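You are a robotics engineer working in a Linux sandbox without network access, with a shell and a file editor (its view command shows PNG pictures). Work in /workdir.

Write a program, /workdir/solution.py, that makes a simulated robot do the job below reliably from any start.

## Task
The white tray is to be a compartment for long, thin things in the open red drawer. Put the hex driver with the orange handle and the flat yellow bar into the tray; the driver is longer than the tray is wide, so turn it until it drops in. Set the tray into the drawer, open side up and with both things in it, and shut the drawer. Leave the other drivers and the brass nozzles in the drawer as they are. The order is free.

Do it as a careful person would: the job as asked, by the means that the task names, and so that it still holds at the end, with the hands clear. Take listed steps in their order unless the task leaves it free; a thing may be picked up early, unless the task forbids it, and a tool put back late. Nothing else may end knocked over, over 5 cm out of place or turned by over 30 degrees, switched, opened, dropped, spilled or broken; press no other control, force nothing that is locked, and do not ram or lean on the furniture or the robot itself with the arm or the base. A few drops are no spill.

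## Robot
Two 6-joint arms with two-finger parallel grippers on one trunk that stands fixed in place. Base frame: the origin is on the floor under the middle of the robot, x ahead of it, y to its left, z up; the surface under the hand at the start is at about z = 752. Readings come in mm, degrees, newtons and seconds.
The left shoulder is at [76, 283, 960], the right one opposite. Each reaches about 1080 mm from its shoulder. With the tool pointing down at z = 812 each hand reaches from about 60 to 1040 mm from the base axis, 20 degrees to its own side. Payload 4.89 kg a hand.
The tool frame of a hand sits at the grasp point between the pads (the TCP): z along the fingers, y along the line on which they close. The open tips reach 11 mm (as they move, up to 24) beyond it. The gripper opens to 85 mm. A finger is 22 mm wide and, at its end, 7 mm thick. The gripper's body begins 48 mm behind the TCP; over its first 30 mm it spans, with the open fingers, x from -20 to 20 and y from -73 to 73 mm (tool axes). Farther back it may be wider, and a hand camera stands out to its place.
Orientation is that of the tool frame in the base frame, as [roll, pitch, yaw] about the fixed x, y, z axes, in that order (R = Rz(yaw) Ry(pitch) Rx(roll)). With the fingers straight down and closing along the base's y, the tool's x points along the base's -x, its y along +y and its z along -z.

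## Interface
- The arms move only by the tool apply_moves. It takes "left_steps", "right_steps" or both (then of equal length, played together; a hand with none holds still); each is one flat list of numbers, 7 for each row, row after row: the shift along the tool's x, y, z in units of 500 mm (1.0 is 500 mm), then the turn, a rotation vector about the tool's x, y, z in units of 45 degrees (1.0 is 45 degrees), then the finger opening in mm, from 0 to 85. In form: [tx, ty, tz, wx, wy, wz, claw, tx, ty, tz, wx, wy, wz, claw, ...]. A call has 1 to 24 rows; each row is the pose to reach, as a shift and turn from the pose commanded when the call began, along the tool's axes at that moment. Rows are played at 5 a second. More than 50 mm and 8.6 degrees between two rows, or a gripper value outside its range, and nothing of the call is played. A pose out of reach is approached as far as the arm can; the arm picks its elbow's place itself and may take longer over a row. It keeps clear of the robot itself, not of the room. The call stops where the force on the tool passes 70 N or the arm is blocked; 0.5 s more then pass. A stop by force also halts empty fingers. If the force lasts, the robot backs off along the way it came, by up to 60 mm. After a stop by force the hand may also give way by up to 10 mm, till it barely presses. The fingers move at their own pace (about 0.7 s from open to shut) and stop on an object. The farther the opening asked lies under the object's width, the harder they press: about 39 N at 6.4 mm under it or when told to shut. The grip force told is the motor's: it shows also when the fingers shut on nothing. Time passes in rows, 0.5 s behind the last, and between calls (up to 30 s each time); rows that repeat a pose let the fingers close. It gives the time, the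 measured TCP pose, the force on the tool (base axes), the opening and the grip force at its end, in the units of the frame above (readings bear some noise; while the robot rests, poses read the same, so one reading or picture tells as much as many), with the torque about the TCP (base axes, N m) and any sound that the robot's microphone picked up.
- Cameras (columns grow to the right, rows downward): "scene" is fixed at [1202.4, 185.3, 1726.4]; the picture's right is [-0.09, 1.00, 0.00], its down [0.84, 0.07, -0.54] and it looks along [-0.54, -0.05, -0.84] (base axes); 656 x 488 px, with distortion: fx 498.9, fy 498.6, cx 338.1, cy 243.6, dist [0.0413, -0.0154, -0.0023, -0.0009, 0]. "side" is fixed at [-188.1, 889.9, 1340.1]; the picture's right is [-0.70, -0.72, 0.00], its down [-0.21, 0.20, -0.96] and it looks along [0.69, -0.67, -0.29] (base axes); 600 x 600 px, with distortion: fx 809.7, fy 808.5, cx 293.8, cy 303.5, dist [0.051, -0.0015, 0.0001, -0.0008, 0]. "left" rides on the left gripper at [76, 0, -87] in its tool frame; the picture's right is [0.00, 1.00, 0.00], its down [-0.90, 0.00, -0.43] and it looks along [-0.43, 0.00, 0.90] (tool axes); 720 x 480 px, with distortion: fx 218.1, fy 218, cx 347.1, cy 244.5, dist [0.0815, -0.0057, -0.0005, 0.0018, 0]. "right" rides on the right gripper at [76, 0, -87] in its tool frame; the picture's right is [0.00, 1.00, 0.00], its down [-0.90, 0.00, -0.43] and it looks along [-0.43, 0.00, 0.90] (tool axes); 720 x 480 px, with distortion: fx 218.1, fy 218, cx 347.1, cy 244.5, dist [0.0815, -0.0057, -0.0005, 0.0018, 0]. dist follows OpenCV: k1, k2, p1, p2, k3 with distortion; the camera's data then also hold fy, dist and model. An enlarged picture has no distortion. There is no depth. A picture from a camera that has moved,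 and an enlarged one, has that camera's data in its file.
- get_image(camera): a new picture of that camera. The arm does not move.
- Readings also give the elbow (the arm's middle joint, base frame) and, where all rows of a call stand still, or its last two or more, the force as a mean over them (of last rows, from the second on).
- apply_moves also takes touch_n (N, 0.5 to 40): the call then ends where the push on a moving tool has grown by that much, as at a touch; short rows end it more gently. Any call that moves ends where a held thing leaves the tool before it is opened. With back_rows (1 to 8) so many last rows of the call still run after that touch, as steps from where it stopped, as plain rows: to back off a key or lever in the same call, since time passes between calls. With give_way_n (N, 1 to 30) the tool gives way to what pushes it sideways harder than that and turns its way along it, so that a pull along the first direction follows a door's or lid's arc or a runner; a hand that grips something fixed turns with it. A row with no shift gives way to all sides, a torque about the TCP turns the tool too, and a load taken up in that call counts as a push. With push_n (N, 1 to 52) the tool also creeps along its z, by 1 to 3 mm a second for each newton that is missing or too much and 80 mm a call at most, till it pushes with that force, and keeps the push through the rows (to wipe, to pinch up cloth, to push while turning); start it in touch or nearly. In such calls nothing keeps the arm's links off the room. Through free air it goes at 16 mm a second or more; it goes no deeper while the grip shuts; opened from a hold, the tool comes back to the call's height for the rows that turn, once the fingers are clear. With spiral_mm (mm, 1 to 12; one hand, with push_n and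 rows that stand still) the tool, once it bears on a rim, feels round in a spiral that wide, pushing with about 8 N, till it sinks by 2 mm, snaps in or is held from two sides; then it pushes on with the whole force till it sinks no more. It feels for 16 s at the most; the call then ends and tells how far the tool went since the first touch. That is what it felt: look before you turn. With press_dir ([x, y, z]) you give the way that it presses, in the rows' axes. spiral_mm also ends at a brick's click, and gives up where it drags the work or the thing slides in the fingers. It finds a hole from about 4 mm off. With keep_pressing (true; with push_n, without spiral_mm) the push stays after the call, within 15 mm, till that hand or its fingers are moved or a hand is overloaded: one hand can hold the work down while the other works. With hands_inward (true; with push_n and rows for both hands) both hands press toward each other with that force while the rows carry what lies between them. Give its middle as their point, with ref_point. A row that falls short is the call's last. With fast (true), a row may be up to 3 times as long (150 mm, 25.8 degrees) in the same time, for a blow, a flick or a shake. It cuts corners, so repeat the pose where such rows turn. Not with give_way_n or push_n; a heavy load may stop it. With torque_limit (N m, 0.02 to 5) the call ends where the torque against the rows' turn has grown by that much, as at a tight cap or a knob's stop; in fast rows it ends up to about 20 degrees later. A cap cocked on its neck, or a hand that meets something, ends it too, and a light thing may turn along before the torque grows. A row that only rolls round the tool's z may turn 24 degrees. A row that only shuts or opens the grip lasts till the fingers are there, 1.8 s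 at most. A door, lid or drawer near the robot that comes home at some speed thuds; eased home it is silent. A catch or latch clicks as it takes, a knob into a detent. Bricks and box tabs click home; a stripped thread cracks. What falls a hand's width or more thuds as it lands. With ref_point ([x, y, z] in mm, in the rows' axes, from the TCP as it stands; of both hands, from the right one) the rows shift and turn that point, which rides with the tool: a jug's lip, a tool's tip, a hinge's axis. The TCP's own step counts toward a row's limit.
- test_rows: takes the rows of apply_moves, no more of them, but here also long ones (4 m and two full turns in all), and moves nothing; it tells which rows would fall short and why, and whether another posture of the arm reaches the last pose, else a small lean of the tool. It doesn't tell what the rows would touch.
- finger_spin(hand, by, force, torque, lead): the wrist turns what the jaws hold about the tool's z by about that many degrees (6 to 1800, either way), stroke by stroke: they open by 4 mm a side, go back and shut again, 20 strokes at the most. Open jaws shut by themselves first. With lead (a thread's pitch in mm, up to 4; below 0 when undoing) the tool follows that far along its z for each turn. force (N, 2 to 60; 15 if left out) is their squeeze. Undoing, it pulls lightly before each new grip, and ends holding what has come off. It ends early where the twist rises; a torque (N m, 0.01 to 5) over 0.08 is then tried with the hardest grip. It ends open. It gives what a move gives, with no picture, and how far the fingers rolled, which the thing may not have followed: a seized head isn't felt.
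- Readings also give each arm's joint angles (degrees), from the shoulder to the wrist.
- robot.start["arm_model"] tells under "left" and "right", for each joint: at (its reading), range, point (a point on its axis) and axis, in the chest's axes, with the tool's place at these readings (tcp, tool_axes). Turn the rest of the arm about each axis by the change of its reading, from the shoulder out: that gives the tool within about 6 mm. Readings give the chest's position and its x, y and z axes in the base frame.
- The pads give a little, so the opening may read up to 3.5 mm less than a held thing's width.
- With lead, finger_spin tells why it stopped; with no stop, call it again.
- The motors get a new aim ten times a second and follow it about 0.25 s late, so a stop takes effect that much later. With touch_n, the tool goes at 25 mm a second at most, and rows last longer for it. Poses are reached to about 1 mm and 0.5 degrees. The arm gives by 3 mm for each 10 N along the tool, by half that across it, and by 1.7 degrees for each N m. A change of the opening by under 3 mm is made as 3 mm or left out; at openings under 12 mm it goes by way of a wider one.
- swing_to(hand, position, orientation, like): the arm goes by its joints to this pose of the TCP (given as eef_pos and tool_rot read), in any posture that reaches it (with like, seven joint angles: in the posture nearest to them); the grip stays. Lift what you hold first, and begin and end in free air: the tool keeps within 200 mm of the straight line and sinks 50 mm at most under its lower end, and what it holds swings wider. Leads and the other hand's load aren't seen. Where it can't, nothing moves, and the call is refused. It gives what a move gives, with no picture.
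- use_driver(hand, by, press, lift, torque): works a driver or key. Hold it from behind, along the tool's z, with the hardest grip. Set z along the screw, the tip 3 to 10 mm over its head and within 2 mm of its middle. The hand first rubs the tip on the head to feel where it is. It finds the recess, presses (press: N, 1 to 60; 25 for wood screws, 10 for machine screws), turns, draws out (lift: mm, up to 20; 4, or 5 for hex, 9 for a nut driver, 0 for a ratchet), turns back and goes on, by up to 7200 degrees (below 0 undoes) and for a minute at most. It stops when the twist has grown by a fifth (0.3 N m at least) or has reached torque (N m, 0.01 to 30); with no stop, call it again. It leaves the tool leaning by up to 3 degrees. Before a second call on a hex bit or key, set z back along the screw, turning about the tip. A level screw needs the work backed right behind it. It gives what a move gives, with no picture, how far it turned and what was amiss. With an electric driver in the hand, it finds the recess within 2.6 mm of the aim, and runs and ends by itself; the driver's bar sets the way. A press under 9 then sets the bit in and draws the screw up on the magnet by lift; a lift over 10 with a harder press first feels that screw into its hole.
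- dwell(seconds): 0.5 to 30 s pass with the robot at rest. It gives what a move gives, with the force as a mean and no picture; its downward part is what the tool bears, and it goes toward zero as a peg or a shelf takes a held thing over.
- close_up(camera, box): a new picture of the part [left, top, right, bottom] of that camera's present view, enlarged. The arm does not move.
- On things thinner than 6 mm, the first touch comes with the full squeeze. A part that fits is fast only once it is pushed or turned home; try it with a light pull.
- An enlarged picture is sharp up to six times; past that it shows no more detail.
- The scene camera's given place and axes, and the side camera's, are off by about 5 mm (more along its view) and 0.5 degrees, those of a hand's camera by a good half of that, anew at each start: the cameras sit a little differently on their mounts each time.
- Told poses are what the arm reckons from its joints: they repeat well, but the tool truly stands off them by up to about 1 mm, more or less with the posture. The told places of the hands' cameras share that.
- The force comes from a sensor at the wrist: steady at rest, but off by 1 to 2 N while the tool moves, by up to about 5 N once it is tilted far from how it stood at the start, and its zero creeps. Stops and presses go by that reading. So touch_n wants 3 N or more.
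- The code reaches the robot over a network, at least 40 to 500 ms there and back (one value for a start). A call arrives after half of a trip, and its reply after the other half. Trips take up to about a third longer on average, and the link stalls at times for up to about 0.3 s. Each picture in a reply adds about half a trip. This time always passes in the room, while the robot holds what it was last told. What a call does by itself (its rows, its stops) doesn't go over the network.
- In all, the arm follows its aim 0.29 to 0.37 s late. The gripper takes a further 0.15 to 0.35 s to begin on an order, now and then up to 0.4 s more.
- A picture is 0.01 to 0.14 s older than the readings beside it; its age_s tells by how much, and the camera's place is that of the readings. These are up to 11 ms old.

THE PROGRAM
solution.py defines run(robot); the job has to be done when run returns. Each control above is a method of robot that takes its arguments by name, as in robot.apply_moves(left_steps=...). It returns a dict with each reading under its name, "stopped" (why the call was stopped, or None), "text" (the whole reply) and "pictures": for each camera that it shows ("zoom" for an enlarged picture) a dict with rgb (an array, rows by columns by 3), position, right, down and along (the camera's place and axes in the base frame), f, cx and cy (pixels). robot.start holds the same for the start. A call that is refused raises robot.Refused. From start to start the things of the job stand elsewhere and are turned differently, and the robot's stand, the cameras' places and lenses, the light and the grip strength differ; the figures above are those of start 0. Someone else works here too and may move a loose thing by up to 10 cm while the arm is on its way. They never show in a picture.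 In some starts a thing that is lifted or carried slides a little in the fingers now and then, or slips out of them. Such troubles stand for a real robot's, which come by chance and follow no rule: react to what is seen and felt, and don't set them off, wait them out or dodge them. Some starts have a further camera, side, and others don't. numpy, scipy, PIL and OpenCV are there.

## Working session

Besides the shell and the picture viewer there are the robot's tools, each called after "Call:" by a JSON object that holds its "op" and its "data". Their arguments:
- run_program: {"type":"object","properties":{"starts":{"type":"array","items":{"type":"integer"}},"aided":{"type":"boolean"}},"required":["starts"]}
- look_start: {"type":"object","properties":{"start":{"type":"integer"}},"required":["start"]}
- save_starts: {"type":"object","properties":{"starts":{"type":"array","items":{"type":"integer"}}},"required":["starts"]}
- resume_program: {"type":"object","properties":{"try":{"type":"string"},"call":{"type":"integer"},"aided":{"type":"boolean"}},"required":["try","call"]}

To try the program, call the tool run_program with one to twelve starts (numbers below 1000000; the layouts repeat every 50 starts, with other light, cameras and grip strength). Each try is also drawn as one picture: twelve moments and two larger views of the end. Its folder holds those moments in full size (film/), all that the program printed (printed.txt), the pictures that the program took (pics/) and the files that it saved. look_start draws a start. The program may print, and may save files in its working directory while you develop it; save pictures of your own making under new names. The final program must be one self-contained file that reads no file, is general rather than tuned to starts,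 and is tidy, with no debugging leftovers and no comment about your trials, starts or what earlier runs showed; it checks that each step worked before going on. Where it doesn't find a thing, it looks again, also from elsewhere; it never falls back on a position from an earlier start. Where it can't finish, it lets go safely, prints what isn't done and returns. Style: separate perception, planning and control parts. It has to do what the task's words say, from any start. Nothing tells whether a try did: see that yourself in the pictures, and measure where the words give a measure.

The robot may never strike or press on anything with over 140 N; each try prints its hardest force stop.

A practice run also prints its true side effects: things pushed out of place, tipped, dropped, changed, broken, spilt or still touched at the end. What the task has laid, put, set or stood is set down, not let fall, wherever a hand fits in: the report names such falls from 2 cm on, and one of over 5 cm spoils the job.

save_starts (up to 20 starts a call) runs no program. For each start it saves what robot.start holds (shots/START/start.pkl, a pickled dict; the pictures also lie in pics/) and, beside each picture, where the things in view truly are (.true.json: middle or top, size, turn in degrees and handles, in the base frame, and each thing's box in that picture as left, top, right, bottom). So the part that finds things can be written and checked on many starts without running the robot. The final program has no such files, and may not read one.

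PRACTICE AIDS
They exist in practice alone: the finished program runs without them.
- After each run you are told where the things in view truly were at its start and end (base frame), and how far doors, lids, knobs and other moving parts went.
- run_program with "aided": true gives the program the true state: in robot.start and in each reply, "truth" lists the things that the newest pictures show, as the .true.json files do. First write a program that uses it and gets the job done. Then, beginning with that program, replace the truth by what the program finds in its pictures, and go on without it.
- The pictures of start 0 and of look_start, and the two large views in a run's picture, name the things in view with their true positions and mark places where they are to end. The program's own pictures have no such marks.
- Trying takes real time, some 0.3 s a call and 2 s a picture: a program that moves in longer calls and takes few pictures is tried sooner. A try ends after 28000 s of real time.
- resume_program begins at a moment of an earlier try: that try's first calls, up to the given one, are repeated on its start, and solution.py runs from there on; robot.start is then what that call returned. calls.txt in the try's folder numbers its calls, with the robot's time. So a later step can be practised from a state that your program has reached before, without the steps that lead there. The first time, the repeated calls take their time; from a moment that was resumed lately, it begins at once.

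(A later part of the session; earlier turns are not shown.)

```bash
cd /workdir; ls; wc -l src/*.py dev/*.py; cat src/00_head.py
```

```text
b.sh
dev
pics
runs
shots
solution.py
src
start0
summ.py
v
   312 src/00_head.py
   472 src/10_see.py
   502 src/20_plan.py
    65 src/30_control.py
   389 src/40_job.py
    25 dev/core0.py
    12 dev/dbg.py
    21 dev/e1.py
    24 dev/e2.py
    13 dev/e3.py
    34 dev/e4.py
     5 dev/ed.py
    23 dev/rp.py
    50 dev/sim.py
    89 dev/spy.py
    21 dev/t1.py
    17 dev/t10.py
    12 dev/t11.py
    43 dev/t12.py
    17 dev/t13.py
    12 dev/t14.py
    10 dev/t15.py
    18 dev/t2.py
    40 dev/t3.py
    13 dev/t4.py
    14 dev/t5.py
    34 dev/t6.py
     8 dev/t7.py
    14 dev/t8.py
    15 dev/t9.py
    11 dev/tile.py
    70 dev/util.py
    16 dev/xhead.py
  2421 total
"""Put the orange hex driver and the yellow bar into the white tray, set the tray
into the open red drawer, and shut the drawer.

The parts are, in this order: shapes, perception, planning, control, and the job,
which ties them together.  Lengths are in mm, angles in degrees, forces in N.
A pose is a 4 x 4 matrix, in the base frame unless its name says otherwise.
"""
import heapq
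import itertools
from dataclasses import dataclass, field, replace

import cv2
import numpy as np
from scipy.spatial import ConvexHull
from scipy.spatial.transform import Rotation

HANDS = ("left", "right")


class Setback(Exception):
    """A step did not work out; the job looks again and goes on from what it sees."""


class Stuck(Exception):
    """The job cannot be brought any further."""


# ======================================================================================
# Shapes
# ======================================================================================

def turn(axis, degrees):
    """Poses that only turn about the x, y or z axis; the angle may be an array."""
    angle = np.radians(np.asarray(degrees, float))
    i, j = {"x": (1, 2), "y": (2, 0), "z": (0, 1)}[axis]
    pose = np.tile(np.eye(4), angle.shape + (1, 1))
    pose[..., i, i] = pose[..., j, j] = np.cos(angle)
    pose[..., j, i] = np.sin(angle)
    pose[..., i, j] = -np.sin(angle)
    return pose


def frame(x=0.0, y=0.0, z=0.0, yaw=0.0):
    """Level poses; the arguments may be arrays."""
    x, y, z, yaw = np.broadcast_arrays(x, y, z, yaw)
    pose = turn("z", yaw)
    pose[..., :3, 3] = np.stack([x, y, z], -1)
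    return pose


def inverse(pose):
    return np.linalg.inv(pose)


def transform(pose, points):
    """Points given in the frame of one or many poses, in the outer frame."""
    return np.asarray(points, float) @ np.swapaxes(pose[..., :3, :3], -1, -2) + pose[..., None, :3, 3]


def wrap(degrees, period=360.0):
    return (degrees + period / 2) % period - period / 2


def yaw_of(pose):
    return np.degrees(np.arctan2(-pose[..., 0, 1], pose[..., 1, 1]))


def tilt_of(pose):
    return np.degrees(np.arccos(np.clip(pose[..., 2, 2], -1, 1)))


def levelled(pose, z):
    return frame(pose[0, 3], pose[1, 3], z, yaw_of(pose))


def distance(a, b):
    return np.linalg.norm(a[..., :3, 3] - b[..., :3, 3], axis=-1)


def angle_between(a, b):
    trace = np.sum(a[..., :3, :3] * b[..., :3, :3], axis=(-1, -2))
    return np.degrees(np.arccos(np.clip((trace - 1) / 2, -1, 1)))


def grid(*axes):
    """All combinations of the values, as one flat array for each axis."""
    return [a.ravel().astype(float) for a in np.meshgrid(*axes, indexing="ij")]


def corners(box):
    """A box is (x from, x to, y from, y to, z from, z to)."""
    return np.array(list(itertools.product(box[0:2], box[2:4], box[4:6])), float)


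def grown(box, margin):
    return np.add(box, [-margin, margin] * (len(box) // 2))


@dataclass(frozen=True, eq=False)
class Kind:
    """A thing of the job, in its own frame: x along it, the origin under its middle."""
    name: str
    colour: str
    outline: np.ndarray   # corners of the convex part that has this colour
    parts: tuple          # boxes that make it up
    thickness: float      # between the pads
    balance: float        # x of its centre of mass
    sites: tuple          # where to take it: x, y, the floor under the tips, direction

    @property
    def extent(self):
        points = np.concatenate([corners(part) for part in self.parts])
        return np.stack([points.min(0), points.max(0)], 1).ravel()


TRAY_FLOOR = 3.0
TRAY_INSIDE = (82.0, 57.0)
TRAY = Kind(
    "tray", "grey", corners((-85, 85, -60, 60, 0, 22)),
    parts=((-85, 85, -60, 60, 0, TRAY_FLOOR), (-85, 85, -60, -57, 0, 22), (-85, 85, 57, 60, 0, 22),
           (-85, -82, -60, 60, 0, 22), (82, 85, -60, 60, 0, 22)),
    thickness=3.0, balance=0.0,
    sites=tuple([(x, y, TRAY_FLOOR, 0) for x in (0, -15, 15, -35, 35, -58, 58) for y in (-58.5, 58.5)]
                + [(x, y, TRAY_FLOOR, 90) for y in (0, -33, 33) for x in (-83.5, 83.5)]))
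DRIVER = Kind(
    "driver", "orange",
    np.array([(x, side * y, z) for x in (-71, 10) for side in (-1, 1) for y, z in ((5, 1.3), (10, 10), (5, 18.7))]),
    parts=((-77, 11, -10, 10, 0, 20), (11, 77, -2, 2, 8, 12)),
    thickness=19.0, balance=-24.0,
    sites=tuple((x, 0, 0, 0) for x in (-24, -36, -12, -56, -2)))
OTHER_WAY = frame(2 * DRIVER.outline[:, 0].mean(), yaw=180)   # the driver end for end, its handle in place
BAR = Kind(
    "bar", "yellow", corners((-55, 55, -8, 8, 0, 10)),
    parts=((-55, 55, -8, 8, 0, 10),),
    thickness=16.0, balance=0.0,
    sites=tuple((x, 0, 0, 0) for x in (0, -14, 14, -30, 30, -43, 43)))
TOOLS = (DRIVER, BAR)

# The bench's frame: on the floor under its front edge, abreast of the drawer's middle,
# with x into the bench.  The printer is part of the bench.
BENCH_TOP = 900.0
BENCH_SLAB = (0, 900, -1000, 1500, 876, BENCH_TOP)
BENCH_BODY = ((2, 900, -1000, -262, 0, 876), (2, 900, 262, 1500, 0, 876))
WORK_AREA = (0, 540, -560, 660)
CLUTTER_HEIGHT = 30.0
PRINTER = (
    (352, 520, -169, -105, 900, 1380),   # near tower
    (272, 304, -169, -105, 900, 925),    # its foot, in steps
    (304, 329, -169, -105, 900, 965),
    (329, 352, -169, -105, 900, 1060),
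    (342, 445, -700, -129, 1195, 1300),  # gantry
    (352, 445, -700, -169, 900, 1380),   # frame
    (222, 304, -462, -322, 965, 1026),   # bin under the bed
    (222, 354, -334, -309, 935, 1005),   # cable chain
    (245, 354, -334, -309, 912, 935),
    (294, 555, -507, -279, 1005, 1062),  # bed
    (309, 525, -462, -317, 900, 1005),
    (334, 425, -272, -203, 900, 975),    # dial
    (262, 525, -707, -557, 900, 1030))   # control panel

# The drawer's frame: on the floor under the middle of its front's outer face, x into it.
DRAWER_FLOOR = 752.0
DRAWER_SHUT = 2.0   # x of this frame in the bench's, with the drawer home
DRAWER_INSIDE = (25, 407, -246, 246)
DRAWER_FRONT = (0, 16, -269, 269, 720, 874)
DRAWER_BOX = ((16, 25, -256, 256, 742, 853), (16, 417, -256, -246, 742, 853),
              (16, 417, 246, 256, 742, 853), (16, 417, -256, 256, 742, DRAWER_FLOOR))
FRONT = Kind("drawer", "red", corners((0, 16, -269, 269, 853, 874)), (DRAWER_FRONT,), 16.0, 0.0, sites=())

# The robot.
TRUNK = ((-160, 160, -545, 545, 0, 800), (-35, 35, -35, 35, 800, 1900))
TOOL_DOWN = np.diag([-1.0, 1.0, -1.0, 1.0])
FINGER_HALF_WIDTH = 11.0
FINGER_TIP, FINGER_ROOT = 7.0, 14.0   # thickness
WIDE_OPEN = 85.0


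def tip_reach(opening):
    """How far the finger tips stand beyond the TCP; they move on an arc."""
    return np.sqrt(57.0 ** 2 - ((np.asarray(opening, float) - 11) / 2) ** 2) - 32.7


class Arm:
    """Closed-form kinematics of an arm with its elbow up, from the robot's own model."""
    ROLL_LIMIT = 169.0

    def __init__(self, start, hand):
        model = start["arm_model"][hand]
        point = np.array(model["point"]) + start["chest position"]
        self.side = 1.0 if hand == "left" else -1.0
        self.base = np.array([*point[0, :2], point[1, 2]])
        across = np.array(model["axis"][1])
        self.offsets = (point - self.base) @ across
        flat = point - np.outer(self.offsets, across)
        self.upper, self.fore = np.linalg.norm(flat[3] - flat[1]), np.linalg.norm(flat[4] - flat[3])
        self.wrist = abs((point[6] - point[5]) @ model["axis"][5])
        axis = np.array(model["tool_axes"][2])
        tcp = np.array(model["tcp"]) + start["chest position"]
        self.tool = (tcp - point[5]) @ axis

    def solve(self, poses):
        """For tool poses: how much is to spare before a joint's end or the stretched arm
        (in degrees; below 0 is out of reach), the wrist's roll, and points along the arm."""
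        x, z = poses[:, :3, 0], poses[:, :3, 2]
        hub = poses[:, :3, 3] - self.tool * z
        d = hub - self.base
        out = np.sqrt(np.maximum(d[:, 0] ** 2 + d[:, 1] ** 2 - self.offsets[6] ** 2, 1.0))
        heading = np.arctan2(d[:, 1], d[:, 0]) - np.arctan2(self.offsets[6], out)
        u = np.stack([np.cos(heading), np.sin(heading), 0 * heading], 1)
        v = np.stack([-u[:, 1], u[:, 0], u[:, 2]], 1)
        link = np.cross(z, v)
        link /= np.maximum(np.linalg.norm(link, axis=1, keepdims=True), 1e-6)
        ahead, up = out - self.wrist * np.sum(link * u, 1), d[:, 2] - self.wrist * link[:, 2]
        bend = (ahead ** 2 + up ** 2 - self.upper ** 2 - self.fore ** 2) / (2 * self.upper * self.fore)
        elbow = np.arccos(np.clip(bend, -1, 1))
        shoulder = np.arctan2(ahead, up) - np.arctan2(self.fore * np.sin(elbow), self.upper + self.fore * np.cos(elbow))
        pitch = np.degrees(shoulder + elbow + np.arctan2(link[:, 2], np.sum(link * u, 1)))
        roll = np.degrees(np.arctan2(np.sum(x * np.cross(z, link), 1), -np.sum(x * link, 1)))
        sideways = np.degrees(np.arcsin(np.abs(np.sum(z * v, 1)).clip(0, 1)))
        spare = np.min([np.degrees(elbow) - 13, 155 - np.degrees(elbow), 100 - np.degrees(shoulder),
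                        np.degrees(shoulder) + 60, 60 - sideways, pitch + 55, 260 - pitch,
                        (self.ROLL_LIMIT - np.abs(roll)) * 2, (ahead - 120) / 4], 0)
        joint = self.base + self.upper * (np.sin(shoulder)[:, None] * u + np.cos(shoulder)[:, None] * [0, 0, 1])
        inner = hub - self.wrist * link
        outer = inner + (self.offsets[4] - self.offsets[6]) * v
        joint_out = joint + self.offsets[3] * v
        points = [hub, hub - 25 * z, (hub + inner) / 2, inner, inner - 25 * link, (inner + outer) / 2, outer,
                  *(outer + (joint_out - outer) * share for share in (0.2, 0.4, 0.6, 0.8)),
                  joint_out, joint + self.offsets[1] * v]
        return spare, roll, np.stack(points, 1)

    RADII = np.array([48, 48, 48, 50, 50, 50, 52, 50, 50, 52, 56, 68, 68], float)


def hand_spheres(opening):
    """Spheres that cover the hand at each opening: centres in the tool's frame, and radii."""
    half, tip = opening / 2, tip_reach(opening)
    knuckle, elbow = (half + 18, tip - 44), (56 + opening * 0.17, -62 - opening * 0.28)
    side = [(x, half + 3.5, tip - 3.5, 3.5) for x in (-7.5, 0, 7.5)]
    side += [(x, half + 7, tip - up, 7.0) for x in (-5, 5) for up in (12, 21, 30)]
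    side += [(x, half + 7, tip - 42, 8.0) for x in (-7, 7)]
    for share, x in itertools.product((0.0, 0.33, 0.66, 1.0), (-10, 10)):
        y, z = (a + (b - a) * share for a, b in zip(knuckle, elbow))
        side.append((x * (0.6 + 0.4 * share), y, z, 10.0 + share))
    side += [(x, half * share + 12, (tip + 28) * share - 70, 11.0) for x in (-9, 9) for share in (0.35, 0.7)]
    side.append((0, 24, -78, 23.0))
    body = [(0, 0, -64, 23.0), (-42, 0, -100, 28.0), (81, 0, -97, 25.0), (55, 0, -112, 14.0)]
    body += [(0, 0, z, 42.0) for z in (-118, -145, -172, -200)]
    spheres = side + [(x, -y, z, r) for x, y, z, r in side] + body
    centres = np.stack([np.stack(np.broadcast_arrays(x, y, z, opening)[:3], -1) for x, y, z, _ in spheres], -2)
    return centres, np.array([sphere[3] for sphere in spheres])


@dataclass
class World:
    """What has been seen so far."""
    bench: np.ndarray = None
    drawer: np.ndarray = None
    things: dict = field(default_factory=dict)     # Kind -> pose
    clutter: list = field(default_factory=list)    # (pose, box) of other things on the bench
    contents: list = field(default_factory=list)   # (pose, box) of other things in the drawer
    misses: list = field(default_factory=list)     # tool poses from which taking a thing has failed

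    def with_things(self, changes):
        """A copy in which things stand elsewhere, or (None) are taken away."""
        things = {kind: pose for kind, pose in {**self.things, **changes}.items() if pose is not None}
        return replace(self, things=things)

    def shift(self, kind, pose):
        """Note where a thing is now.  What lay in the tray has gone along with it."""
        if kind is TRAY and TRAY in self.things:
            pose = min(pose, pose @ turn("z", 180), key=lambda way: angle_between(way, self.things[TRAY]))
            self.things.update({tool: pose @ local for tool, local in self.load().items()})
        self.things[kind] = pose

    def on_bench(self, kind):
        return self.things[kind][2, 3] > BENCH_TOP - 30

    def over_tray(self, pose):
        if TRAY not in self.things:
            return False
        return bool(np.all(np.abs((inverse(self.things[TRAY]) @ pose)[:3, 3]) < (*TRAY_INSIDE, 60)))

    def wall_gap(self, kind, pose):
        """How far a tool keeps from the tray's walls; below 0 it reaches over them."""
        points = transform(inverse(self.things[TRAY]) @ pose, np.concatenate([corners(part) for part in kind.parts]))
        return np.min(TRAY_INSIDE - np.abs(points[:, :2]))

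    def within_tray(self, kind):
        """Whether the tool lies between the tray's walls, and on its floor."""
        if kind not in self.things or TRAY not in self.things:
            return False
        pose = inverse(self.things[TRAY]) @ self.things[kind]
        return bool(self.wall_gap(kind, self.things[kind]) > -4 and tilt_of(pose) < 2.8
                    and abs(pose[2, 3] - TRAY_FLOOR) < 7)

    def loose_tools(self):
        return [kind for kind in TOOLS if not self.within_tray(kind)]

    def load(self):
        """The tools that ride in the tray, with their poses in its frame."""
        return {kind: inverse(self.things[TRAY]) @ self.things[kind] for kind in TOOLS if self.within_tray(kind)}

    def tray_stowed(self):
        """Whether the tray stands level on the drawer's floor."""
        pose = self.things[TRAY]
        return bool(abs(pose[2, 3] - DRAWER_FLOOR) < 6 and tilt_of(pose) < 3)

    def drawer_gap(self):
        return DRAWER_SHUT - (inverse(self.bench) @ self.drawer)[0, 3]
```

```bash
cd /workdir; cat src/10_see.py
```

```text
# ======================================================================================
# Perception: pictures
# ======================================================================================

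CLOSE_RANGE = 300.0   # from nearer than this, one picture tells a thing's height and tilt


def ramp(values, low, high):
    return np.clip((values - low) / (high - low), 0, 1)


def colour_maps(rgb):
    """For each colour, how much of it every pixel shows, from 0 to 1."""
    rgb = cv2.GaussianBlur(np.float32(rgb), (0, 0), 0.7)
    hue = cv2.cvtColor(rgb, cv2.COLOR_RGB2HSV)[..., 0]
    high, low = rgb.max(2), rgb.min(2)
    red, green, blue = np.moveaxis(rgb / (high[..., None] + 12), -1, 0)
    vivid, warmth = (high - low) / (high + 12), red - blue

    def hues(first, last):
        return ramp(np.abs(wrap(hue - (first + last) / 2)), (last - first) / 2 + 2, (last - first) / 2 - 2)

    yellow = ramp(np.minimum(red, green) - blue - np.abs(red - green), 0.19, 0.40)
    woody = hues(16, 70) * ramp(vivid, 0.6, 0.5) * ramp(high, 70, 100) * ramp(yellow, 0.6, 0.3)
    samples = warmth[(woody > 0.5) & (warmth > 0.11)]
    wood_warmth = np.median(samples) if samples.size > 0.03 * warmth.size else 0.25
    warm = ramp(warmth, 0.15 * wood_warmth, 0.8 * wood_warmth)
    return {"orange": hues(17, 46) * ramp(vivid, 0.40, 0.68),
            "yellow": yellow,
            "red": hues(-20, 18) * ramp(vivid, 0.40, 0.70),
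            "vivid": ramp(vivid, 0.25, 0.50) * ramp(high, 25, 45),
            "wood": woody * warm,
            "grey": (1 - warm) * ramp(vivid, 0.35, 0.2) * ramp(high, 60, 90),
            "white": low / 255,
            "dark": 1 - high / 255}


class Camera:
    """Where a picture was taken from, and its lens."""

    def __init__(self, picture):
        self.pose = frame(*picture["position"])
        axes = np.transpose([picture["right"], picture["down"], picture["along"]])
        self.pose[:3, :3] = Rotation.from_matrix(axes).as_matrix()
        self.focal = np.array([picture["f"], picture.get("fy", picture["f"])])
        self.centre = np.array([picture["cx"], picture["cy"]])
        self.distortion = picture.get("dist", (0.0,) * 5)
        self.size = np.array(picture["rgb"].shape[1::-1])

    @property
    def position(self):
        return self.pose[:3, 3]

    def project(self, points):
        """Pixels; those of points far off to the side or behind lie well outside the picture."""
        x, y, depth = np.moveaxis((points - self.position) @ self.pose[:3, :3], -1, 0)
        depth = np.maximum(depth, np.hypot(x, y) / 2.4 + 1e-6)
        x, y = x / depth, y / depth
        (k1, k2, p1, p2, k3), square = self.distortion, x * x + y * y
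        gain = 1 + square * (k1 + square * (k2 + square * k3))
        return self.centre + self.focal * np.stack([x * gain + 2 * p1 * x * y + p2 * (square + 2 * x * x),
                                                    y * gain + 2 * p2 * x * y + p1 * (square + 2 * y * y)], -1)

    def grain(self, points):
        """The mm that a pixel spans at each point."""
        return np.abs((points - self.position) @ self.pose[:3, 2]) / self.focal[0]

    def box_around(self, points):
        """The part of the picture, of the picture's own shape, that holds the points."""
        pixels = np.clip(self.project(points), 0, self.size)
        half = self.size / 2 * np.clip(np.max(np.ptp(pixels, axis=0) / self.size), 0.2, 1.0)
        middle = np.clip((pixels.min(0) + pixels.max(0)) / 2, half, self.size - half)
        return [int(value) for value in (*(middle - half), *(middle + half))]


class View(Camera):
    """A picture with its camera, and the spheres of the robot that may stand in its way."""

    def __init__(self, picture):
        super().__init__(picture)
        self.maps = colour_maps(picture["rgb"])
        self.spheres = ()

    def sample(self, colour, pixels):
        values = cv2.remap(self.maps[colour], np.float32(pixels).reshape(-1, *pixels.shape[-2:]), None,
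                           cv2.INTER_LINEAR, borderMode=cv2.BORDER_REPLICATE)
        return values.reshape(pixels.shape[:-1])

    def shown(self, colour, points):
        return self.sample(colour, self.project(points))

    def sees(self, points, boxes=()):
        """Whether points are in the picture, and not behind the robot or one of the boxes."""
        pixels = self.project(points)
        seen = np.all((pixels > 2) & (pixels < self.size - 3), -1)
        rays = np.float32(points[seen] - self.position)
        lengths = np.linalg.norm(rays, axis=1)
        free = np.ones(len(rays), bool)
        for centre, radius in self.spheres:
            centre = np.float32(centre - self.position)
            if centre @ centre > (radius + 12) ** 2:
                along = rays @ centre / lengths
                nearest = np.clip(along, 0, lengths)
                free &= centre @ centre - nearest * (2 * along - nearest) > (radius + 1.5) ** 2
        for pose, box in boxes:
            origin = transform(inverse(pose), [self.position])[0]
            local = rays @ np.float32(pose[:3, :3]) + 1e-6
            first, second = (np.float32(np.subtract(box[side::2], origin)) / local for side in (0, 1))
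            enter, leave = np.minimum(first, second).max(1), np.maximum(first, second).min(1)
            free &= np.maximum(enter, 0) >= np.minimum(leave, 1 - 3 / lengths)
        seen[seen] = free
        return seen


def screens(world, without=(), margin=0.0):
    """The boxes that may hide something from a camera."""
    boxes = [(world.bench, grown(box, 4)) for box in PRINTER] + [(world.bench, (*BENCH_SLAB[:5], BENCH_TOP - 12))]
    boxes += [(world.drawer, box) for box in (DRAWER_FRONT, *DRAWER_BOX[:3])]
    boxes += [(pose, box) for kind, pose in world.things.items() if kind not in without
              for box in kind.parts if box != TRAY.parts[0]]
    return [(pose, grown(box, margin)) for pose, box in boxes]


# ======================================================================================
# Perception: fitting edges
# ======================================================================================

@dataclass
class Edges:
    """Points on the edges of a convex part, in its frame.  They show as the end of a colour
    or, with `ridge`, as a bright line of that width."""
    points: np.ndarray
    tangents: np.ndarray
    faces: np.ndarray     # the normals of the two faces that meet there
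    middles: np.ndarray   # a point inside the part
    colour: str
    ridge: float = 0.0
    swell: float = 1.0    # how far off the true edges the colour may end, all round

    @classmethod
    def of_hulls(cls, colour, *outlines, spacing=3.0):
        rows = []
        for outline in outlines:
            hull = ConvexHull(outline)
            for face, other in zip(np.repeat(range(len(hull.simplices)), 3), hull.neighbors.ravel()):
                normals = hull.equations[[face, other], :3]
                if face < other and normals[0] @ normals[1] < 0.999:
                    a, b = outline[np.intersect1d(hull.simplices[face], hull.simplices[other])]
                    length = np.linalg.norm(b - a)
                    shares = np.linspace(0, 1, int(np.clip(length / spacing, 5, 40)) + 2)[1:-1]
                    rows += [(a + (b - a) * share, (b - a) / length, normals, outline.mean(0)) for share in shares]
        return cls(*(np.array(column) for column in zip(*rows)), colour)

    def part(self, keep):
        return replace(self, points=self.points[keep], tangents=self.tangents[keep], faces=self.faces[keep],
                       middles=self.middles[keep])


def rim_edges():
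    """The tray's rim, which still shows where the ground is as grey as the tray."""
    edges = Edges.of_hulls("white", corners(grown(TRAY.extent, -TRAY.thickness / 2)) + [0, 0, TRAY.thickness / 2])
    return replace(edges.part(edges.points[:, 2] > TRAY.extent[5] - 0.1), ridge=TRAY.thickness, swell=0.01)


def handle_edges():
    """The driver's handle; the black cap covers its rear face."""
    edges = Edges.of_hulls(DRIVER.colour, DRIVER.outline)
    edges.faces[edges.faces[..., 0] < -0.99] = 0
    return edges


def front_edges():
    """The part of the drawer's front that stands above its box; outside, the red goes on."""
    edges = Edges.of_hulls(FRONT.colour, FRONT.outline)
    return edges.part(np.any(edges.points[:, ::2] > FRONT.outline.min(0)[::2] + [15, 0.1], 1))


EDGES = {TRAY: [Edges.of_hulls(TRAY.colour, TRAY.outline), rim_edges()], DRIVER: [handle_edges()],
         BAR: [Edges.of_hulls(BAR.colour, BAR.outline)], FRONT: [front_edges()]}


@dataclass
class Sighting:
    pose: np.ndarray
    score: float = 0.0       # the share of the edges in sight that lie where they should
    share: float = 0.0       # the share of its outline that is in sight
    spread: float = np.inf   # how unsure its place is


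def outline_in_sight(view, edges, pose, boxes):
    """The edges that bound the thing in this view and are not hidden, and their share."""
    points = transform(pose, edges.points)
    facing = np.einsum("nfi,ni->nf", edges.faces @ pose[:3, :3].T, view.position - points) > 0
    bounding = (facing[:, 0] != facing[:, 1]) | bool(edges.ridge)
    seen = bounding & view.sees(points, boxes)
    return edges.part(seen), seen.sum() / max(bounding.sum(), 1)


def find_edges(view, edges, pose, reach, swell=0.0):
    """For each edge point: the normal in the picture, how many pixels along it the edge
    was found (NaN if not), and the mm that a pixel spans there."""
    points = transform(pose, edges.points)
    pixels, grain = view.project(points), view.grain(points)
    along = view.project(points + edges.tangents @ pose[:3, :3].T) - pixels
    normals = along[:, ::-1] * [1, -1] / (np.linalg.norm(along, axis=1, keepdims=True) + 1e-9)
    inward = view.project(points + 0.1 * (transform(pose, edges.middles) - points)) - pixels
    normals *= -np.sign(np.sum(normals * inward, 1))[:, None]
    pixels += normals * (swell / grain)[:, None]
    shares = np.linspace(-1, 1, 41)
    span = np.maximum(reach / grain, 3.0)[:, None]

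    def profile(lead):
        return view.sample(edges.colour, pixels[:, None] + (shares * span + lead)[..., None] * normals[:, None])

    if edges.ridge:
        half = (edges.ridge / 2 / grain)[:, None]
        middle = (profile(-half / 2) + profile(half / 2)) / 2
        response = 4 * np.sqrt(np.maximum(middle - profile(-half - 2), 0) * np.maximum(middle - profile(half + 2), 0))
    else:
        step = np.maximum(span / 16, 1.3)
        response = profile(-step) - profile(step)
    best = np.argmax(response * np.exp(-0.7 * shares ** 2), 1)
    peak = response[np.arange(len(best)), best]
    weights = np.maximum(response - 0.6 * peak[:, None], 0) * (np.abs(np.arange(len(shares)) - best[:, None]) <= 7)
    offsets = span[:, 0] * (weights @ shares) / (weights.sum(1) + 1e-9)
    return normals, np.where(peak > 0.16, offsets, np.nan), grain


def nudged(pose, change):
    """The pose after a shift (mm) and a turn (degrees) in its own frame."""
    step = frame(*change[:3])
    step[:3, :3] = Rotation.from_rotvec(change[3:], degrees=True).as_matrix()
    return pose @ step


def fit_edges(view, edges, guess, leeway, boxes=(), farthest=12.0):
    """Move a pose until its edges lie on those of the picture.  `leeway` tells how far
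    it may be expected to shift and turn along each of its own axes."""
    free = np.flatnonzero(leeway)
    axes, values = np.eye(6)[free], np.zeros(len(free) + 1)   # the last is the swell
    stiffness = np.diag(np.append(np.take(leeway, free), edges.swell) ** -2.0)
    for reach in (farthest, *np.geomspace(farthest, 2.5, 6), 2.5):
        change = values[:-1] @ axes
        pose = nudged(guess, change)
        outline, share = outline_in_sight(view, edges, pose, boxes)
        if len(outline.points) < 12:
            return Sighting(guess)
        normals, offsets, grain = find_edges(view, outline, pose, reach, values[-1])
        found = np.isfinite(offsets)
        if found.sum() < 10:
            return Sighting(guess)
        points, normals, offsets, grain = (column[found] for column in (outline.points, normals, offsets, grain))
        pixels = view.project(transform(pose, points))
        shifted = [view.project(transform(nudged(guess, change + 0.1 * axis), points)) for axis in axes]
        slopes = np.column_stack([*np.sum((shifted - pixels) * normals, 2) / 0.1, 1 / grain])
        noise, step = np.hypot(1.0, 0.7 / grain), np.zeros(len(values))
        for tolerance in np.geomspace(reach, max(reach / 5, 0.6), 5):
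            misses = (offsets - slopes @ step) / np.hypot(0.8, tolerance / grain)
            weighted = slopes.T / (noise * (1 + misses ** 2)) ** 2
            information = weighted @ slopes + stiffness
            step = np.linalg.solve(information, weighted @ offsets - stiffness @ values)
        values += step
    level = np.flatnonzero(free < 2)
    spread = np.linalg.eigvalsh(information[np.ix_(level, level)]).min() ** -0.5
    score = np.sum(np.abs(misses) < 1.5) / len(found) * (abs(values[-1]) < 1.5 + np.median(grain))
    return Sighting(nudged(guess, values[:-1] @ axes), score, share, spread)


def track(view, choices, guess, boxes, leeway=(15, 15, 0, 0, 0, 10), farthest=12.0):
    """The best fit of any of the sets of edges near a pose; None if it is not clearly there."""
    fits = [fit_edges(view, edges, guess, leeway, boxes, farthest) for edges in choices]
    return max((seen for seen in fits if seen.score > 0.6 and seen.spread < 2),
               key=lambda seen: seen.score, default=None)


def camera_shift(view, tool, opening):
    """How far a hand's camera truly sits from its told place, in the tool's frame, judged
    by where it sees the open fingers; None if they do not show clearly."""
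    half, tip = opening / 2, float(tip_reach(opening))
    pads = [corners((-FINGER_HALF_WIDTH, FINGER_HALF_WIDTH, side * half, side * (half + FINGER_TIP), tip - 28, tip))
            for side in (-1, 1)]
    edges = Edges.of_hulls("dark", *pads, spacing=1.5)
    edges = replace(edges.part((np.abs(edges.points[:, 1]) < half + 0.1) | (edges.points[:, 2] > tip - 0.1)), swell=0.01)
    fits = [fit_edges(view, edges, tool @ frame(x), (9, 9, 9, 0, 0, 0)) for x in (0, -6, 6)]
    seen = max(fits, key=lambda seen: seen.score)
    return -(inverse(tool) @ seen.pose)[:3, 3] if seen.score > 0.8 else None


def driver_way(view, pose, boxes):
    """Above 0 if the driver's black cap and its shaft show at the ends where the pose has
    them, and below 0 if they show the other way round."""
    cap = np.stack(grid((-72, -75, -78), (-5, 0, 5), (9, 16)), 1)
    shaft = np.stack(grid(np.arange(24, 71, 5), np.arange(-9, 10), (9.5,)), 1).reshape(10, -1, 3)
    evidence = []
    for way in (pose, pose @ OTHER_WAY):
        points = transform(way, cap)
        dark = np.quantile(view.shown("dark", points), 0.8) if view.sees(points, boxes).mean() > 0.7 else 0.4
        points = transform(way, shaft)
        rows = view.sees(points, boxes).all(1)
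        across = np.median((2 * view.shown("dark", points) + view.shown("grey", points))[rows], 0) if rows.sum() > 2 else None
        evidence.append(dark + (0.15 if across is None else min(across[4:-4].max() - across[[0, -1]].max(), 0.4)))
    return evidence[0] - evidence[1]


def settle(view, world, kind, guess, known_way=True):
    """Fit a thing that lies about near a pose.  It is taken to lie flat unless it clearly does not."""
    boxes = screens(world, without=(kind,))
    floor = BENCH_TOP if guess[2, 3] > BENCH_TOP - 30 else DRAWER_FLOOR
    near = np.linalg.norm(guess[:3, 3] - view.position) < CLOSE_RANGE
    loose = np.multiply((15, 15, 6, 4 * (kind is TRAY), 6, 10), (1, 1, near, near, near, 1))
    seen = track(view, EDGES[kind], guess, boxes, loose)
    if seen and kind is DRIVER and driver_way(view, seen.pose, boxes) < (-0.25 if known_way else 0):
        seen = track(view, EDGES[kind], seen.pose @ OTHER_WAY, boxes, loose)
    if not seen:
        return None
    in_tray = kind is not TRAY and world.over_tray(seen.pose)
    floor += TRAY_FLOOR * in_tray
    askew = tilt_of(seen.pose) > 2.8 and seen.pose[2, 3] > floor + 2 or seen.pose[2, 3] > floor + 7
    if askew and in_tray and world.wall_gap(kind, seen.pose) < 1.5:
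        return seen
    flat = track(view, EDGES[kind], levelled(seen.pose, floor), boxes, farthest=8.0)
    if flat and (flat.score > seen.score - 0.12 or not askew):
        return flat
    return seen if askew else replace(seen, pose=levelled(seen.pose, floor))


def see_in_hand(view, kind, guess):
    """The pose of a thing that hangs from the fingers; None if it is not clearly there."""
    leeway = (10, 10, 4, 4, 4, 3) if kind is TRAY else (15, 1.5, 4, 0, 6, 1.5)
    fits = [track(view, EDGES[kind], guess @ frame(x), (), leeway) for x in (0, -16, 16)]
    seen = max(filter(None, fits), key=lambda seen: seen.score * seen.share, default=None)
    return None if seen is None else seen.pose


# ======================================================================================
# Perception: searching
# ======================================================================================

class Patch:
    """A level grid of points, on which a picture is laid out as if seen from above."""

    def __init__(self, pose, area, z, cell=2.5):
        self.pose, self.cell = pose @ frame(area[0], area[2], z), cell
        x, y = np.meshgrid(np.arange(0, area[1] - area[0], cell), np.arange(0, area[3] - area[2], cell))
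        self.points = transform(self.pose, np.stack([x, y, 0 * x], -1))

    def in_sight(self, view, boxes):
        coarse = view.sees(self.points[::2, ::2], boxes)
        return coarse.repeat(2, 0).repeat(2, 1)[:self.points.shape[0], :self.points.shape[1]]

    def place(self, column, row, yaw):
        return self.pose @ frame(column * self.cell, row * self.cell, 0, yaw)

    def blobs(self, mask, narrowest, floor):
        """The pose, half length and half width of each blob in a mask, without thin lines."""
        mask = cv2.morphologyEx(np.uint8(mask), cv2.MORPH_OPEN, np.ones((round(narrowest / self.cell),) * 2, np.uint8))
        for contour in cv2.findContours(mask, cv2.RETR_EXTERNAL, cv2.CHAIN_APPROX_SIMPLE)[0]:
            middle, sides, yaw = cv2.minAreaRect(contour)
            pose = levelled(self.place(*middle, yaw + 90 * (sides[0] < sides[1])), floor)
            yield pose, (max(sides) + 1) * self.cell / 2, (min(sides) + 1) * self.cell / 2


def stencil(half_size, yaw, cell, ridge):
    """Weights that answer with 1 to a turned rectangle of +1 among -1, or to its border."""
    count = int((np.hypot(*half_size) + 20) / cell)
    x, y = np.meshgrid(*[np.arange(-count, count + 1) * cell] * 2)
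    depth = (half_size - np.abs(transform(turn("z", -yaw), np.stack([x, y, 0 * x], -1))[..., :2])).min(-1)
    weights = (1 - (depth / 4) ** 2) * np.exp(-depth ** 2 / 32) if ridge else depth * np.exp(-depth ** 2 / 110)
    return np.float32(weights / np.where(weights > 0, 2 * weights[weights > 0].sum(), -2 * weights[weights < 0].sum()))


def rough_poses(patch, evidence, kind, yaws, ridge=False):
    """The few places on the patch where the evidence looks most like the thing's outline."""
    low, high = kind.outline.min(0)[:2], kind.outline.max(0)[:2]
    stencils = [stencil((high - low - ridge * kind.thickness) / 2, yaw, patch.cell, ridge) for yaw in yaws]
    answers = np.array([cv2.filter2D(np.float32(evidence), -1, weights, borderType=cv2.BORDER_CONSTANT)
                        for weights in stencils])
    best, poses = answers.max(0), []
    while len(poses) < 3 and best.max() > (0.08 if ridge else 0.2):
        row, column = np.unravel_index(np.argmax(best), best.shape)
        poses.append(patch.place(column, row, yaws[np.argmax(answers[:, row, column])]) @ frame(*-(low + high) / 2))
        cv2.circle(best, (int(column), int(row)), int(25 / patch.cell), 0.0, -1)
    return poses


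def search(view, world, kind):
    """Find a thing anywhere on the bench or in the drawer; None if the view does not show it."""
    sightings = []
    for pose, area, floor in ((world.bench, WORK_AREA, BENCH_TOP), (world.drawer, DRAWER_INSIDE, DRAWER_FLOOR)):
        ridge = kind is TRAY and floor == DRAWER_FLOOR
        patch = Patch(pose, grown(area, 20), floor + kind.extent[5] * (1.0 if ridge else 0.55), 1.5 if ridge else 2.5)
        shown = view.shown("white" if ridge else kind.colour, patch.points)
        if ridge:
            shown = ramp(cv2.morphologyEx(shown, cv2.MORPH_TOPHAT, np.ones((5, 5), np.uint8)), 0.02, 0.12)
        evidence = (2 * shown - 1) * patch.in_sight(view, screens(world, without=(kind,)))
        for guess in rough_poses(patch, evidence, kind, np.arange(0, 180, 3 if ridge else 6), ridge):
            if floor == DRAWER_FLOOR or (inverse(world.bench) @ guess)[0, 3] > -15:
                sightings.append(settle(view, world, kind, levelled(guess, floor), known_way=False))
    return max((seen for seen in sightings if seen and min(seen.score, seen.share) > 0.7),
               key=lambda seen: seen.score * seen.share, default=None)


def find_drawer(views):
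    """The pose of the open drawer, from its red front; None if no view shows it."""
    patch = Patch(frame(), (130, 640, -600, 600), DRAWER_FRONT[5], 4.0)
    evidence = np.mean([(2 * view.shown("red", patch.points) - 1) * patch.in_sight(view, ()) for view in views], 0)
    for guess in rough_poses(patch, evidence, FRONT, np.arange(-12, 13, 3)):
        fits = [track(view, EDGES[FRONT], levelled(guess, 0), (), farthest=28.0) for view in views]
        fits = [seen for seen in fits if seen]
        if fits:
            return frame(*np.average([(*seen.pose[:2, 3], 0, yaw_of(seen.pose)) for seen in fits], 0,
                                     [seen.spread ** -2 for seen in fits]))
    return None


def find_bench(views, drawer):
    """The bench's pose, from where its wood begins above the drawer; None if no view shows it."""
    x, y = np.meshgrid(np.arange(30.0, 440), np.arange(-200, 201, 20))
    total = np.zeros(x.shape[1])
    for view in views:
        behind = transform(inverse(drawer), [view.position])[0, 0] > x
        points = transform(drawer, np.stack([x, y, np.where(behind, BENCH_TOP, BENCH_SLAB[4])], -1))
        step = cv2.filter2D(view.shown("wood", points), -1, np.float32([np.sign(np.arange(-12, 13)) / 12]))
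        answer = np.mean(step * view.sees(points), 0)
        total += answer / view.grain(points).mean() * (answer.max() > 0.3)
    return drawer @ frame(x[0, np.argmax(total)]) if total.max() > 0 else None


def apart_from_things(patch, world):
    """Where on the patch none of the job's things lies."""
    apart = np.ones(patch.points.shape[:2], bool)
    for kind, pose in world.things.items():
        box, local = grown(kind.extent, 14), transform(inverse(pose), patch.points)
        apart &= ~np.all((local > box[::2]) & (local < box[1::2]), -1)
    return apart


def bare_bench(view, patch):
    """Where on the patch the view shows wood, or glare that fades into wood."""
    wood, white = view.shown("wood", patch.points) > 0.25, view.shown("white", patch.points)
    smooth = cv2.morphologyEx(white, cv2.MORPH_GRADIENT, np.ones((3, 3), np.uint8)) < 0.06
    regions = cv2.connectedComponents(np.uint8(smooth), connectivity=4)[1]
    woody = np.bincount(regions.ravel(), wood.ravel()) > 0.15 * np.bincount(regions.ravel())
    return wood | (woody[regions] & smooth & (white > 0.6))


def find_clutter(views, world):
    """Boxes around whatever else lies on the bench: where no view shows it bare."""
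    patch = Patch(world.bench, np.add(WORK_AREA, (12, 0, 0, 0)), BENCH_TOP + 6)
    boxes = screens(world, margin=4.0)
    seen = np.array([patch.in_sight(view, boxes) for view in views])
    bare = np.array([bare_bench(view, patch) for view in views])
    taken = seen.any(0) & ~(seen & bare).any(0) & apart_from_things(patch, world)
    return [(pose, (-length, length, -width, width, 0, CLUTTER_HEIGHT))
            for pose, length, width in patch.blobs(taken, 14, BENCH_TOP)]


def find_contents(view, world):
    """Boxes around the other drivers and the nozzles in the drawer."""
    patch = Patch(world.drawer, DRAWER_INSIDE, DRAWER_FLOOR + 10, 1.5)
    boxes = screens(world, margin=5.0)
    taken = (view.shown("vivid", patch.points) > 0.5) & patch.in_sight(view, boxes) & apart_from_things(patch, world)
    contents = []
    for pose, length, width in patch.blobs(taken, 4.5, DRAWER_FLOOR):
        if length > 30:
            pose = pose @ frame(-DRIVER.outline[:, 0].mean())
            contents.append((pose if driver_way(view, pose, boxes) > 0 else pose @ OTHER_WAY, DRIVER.extent))
        else:
            contents.append((pose, (-length, length, -width, width, 0, 22)))
    return contents
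```

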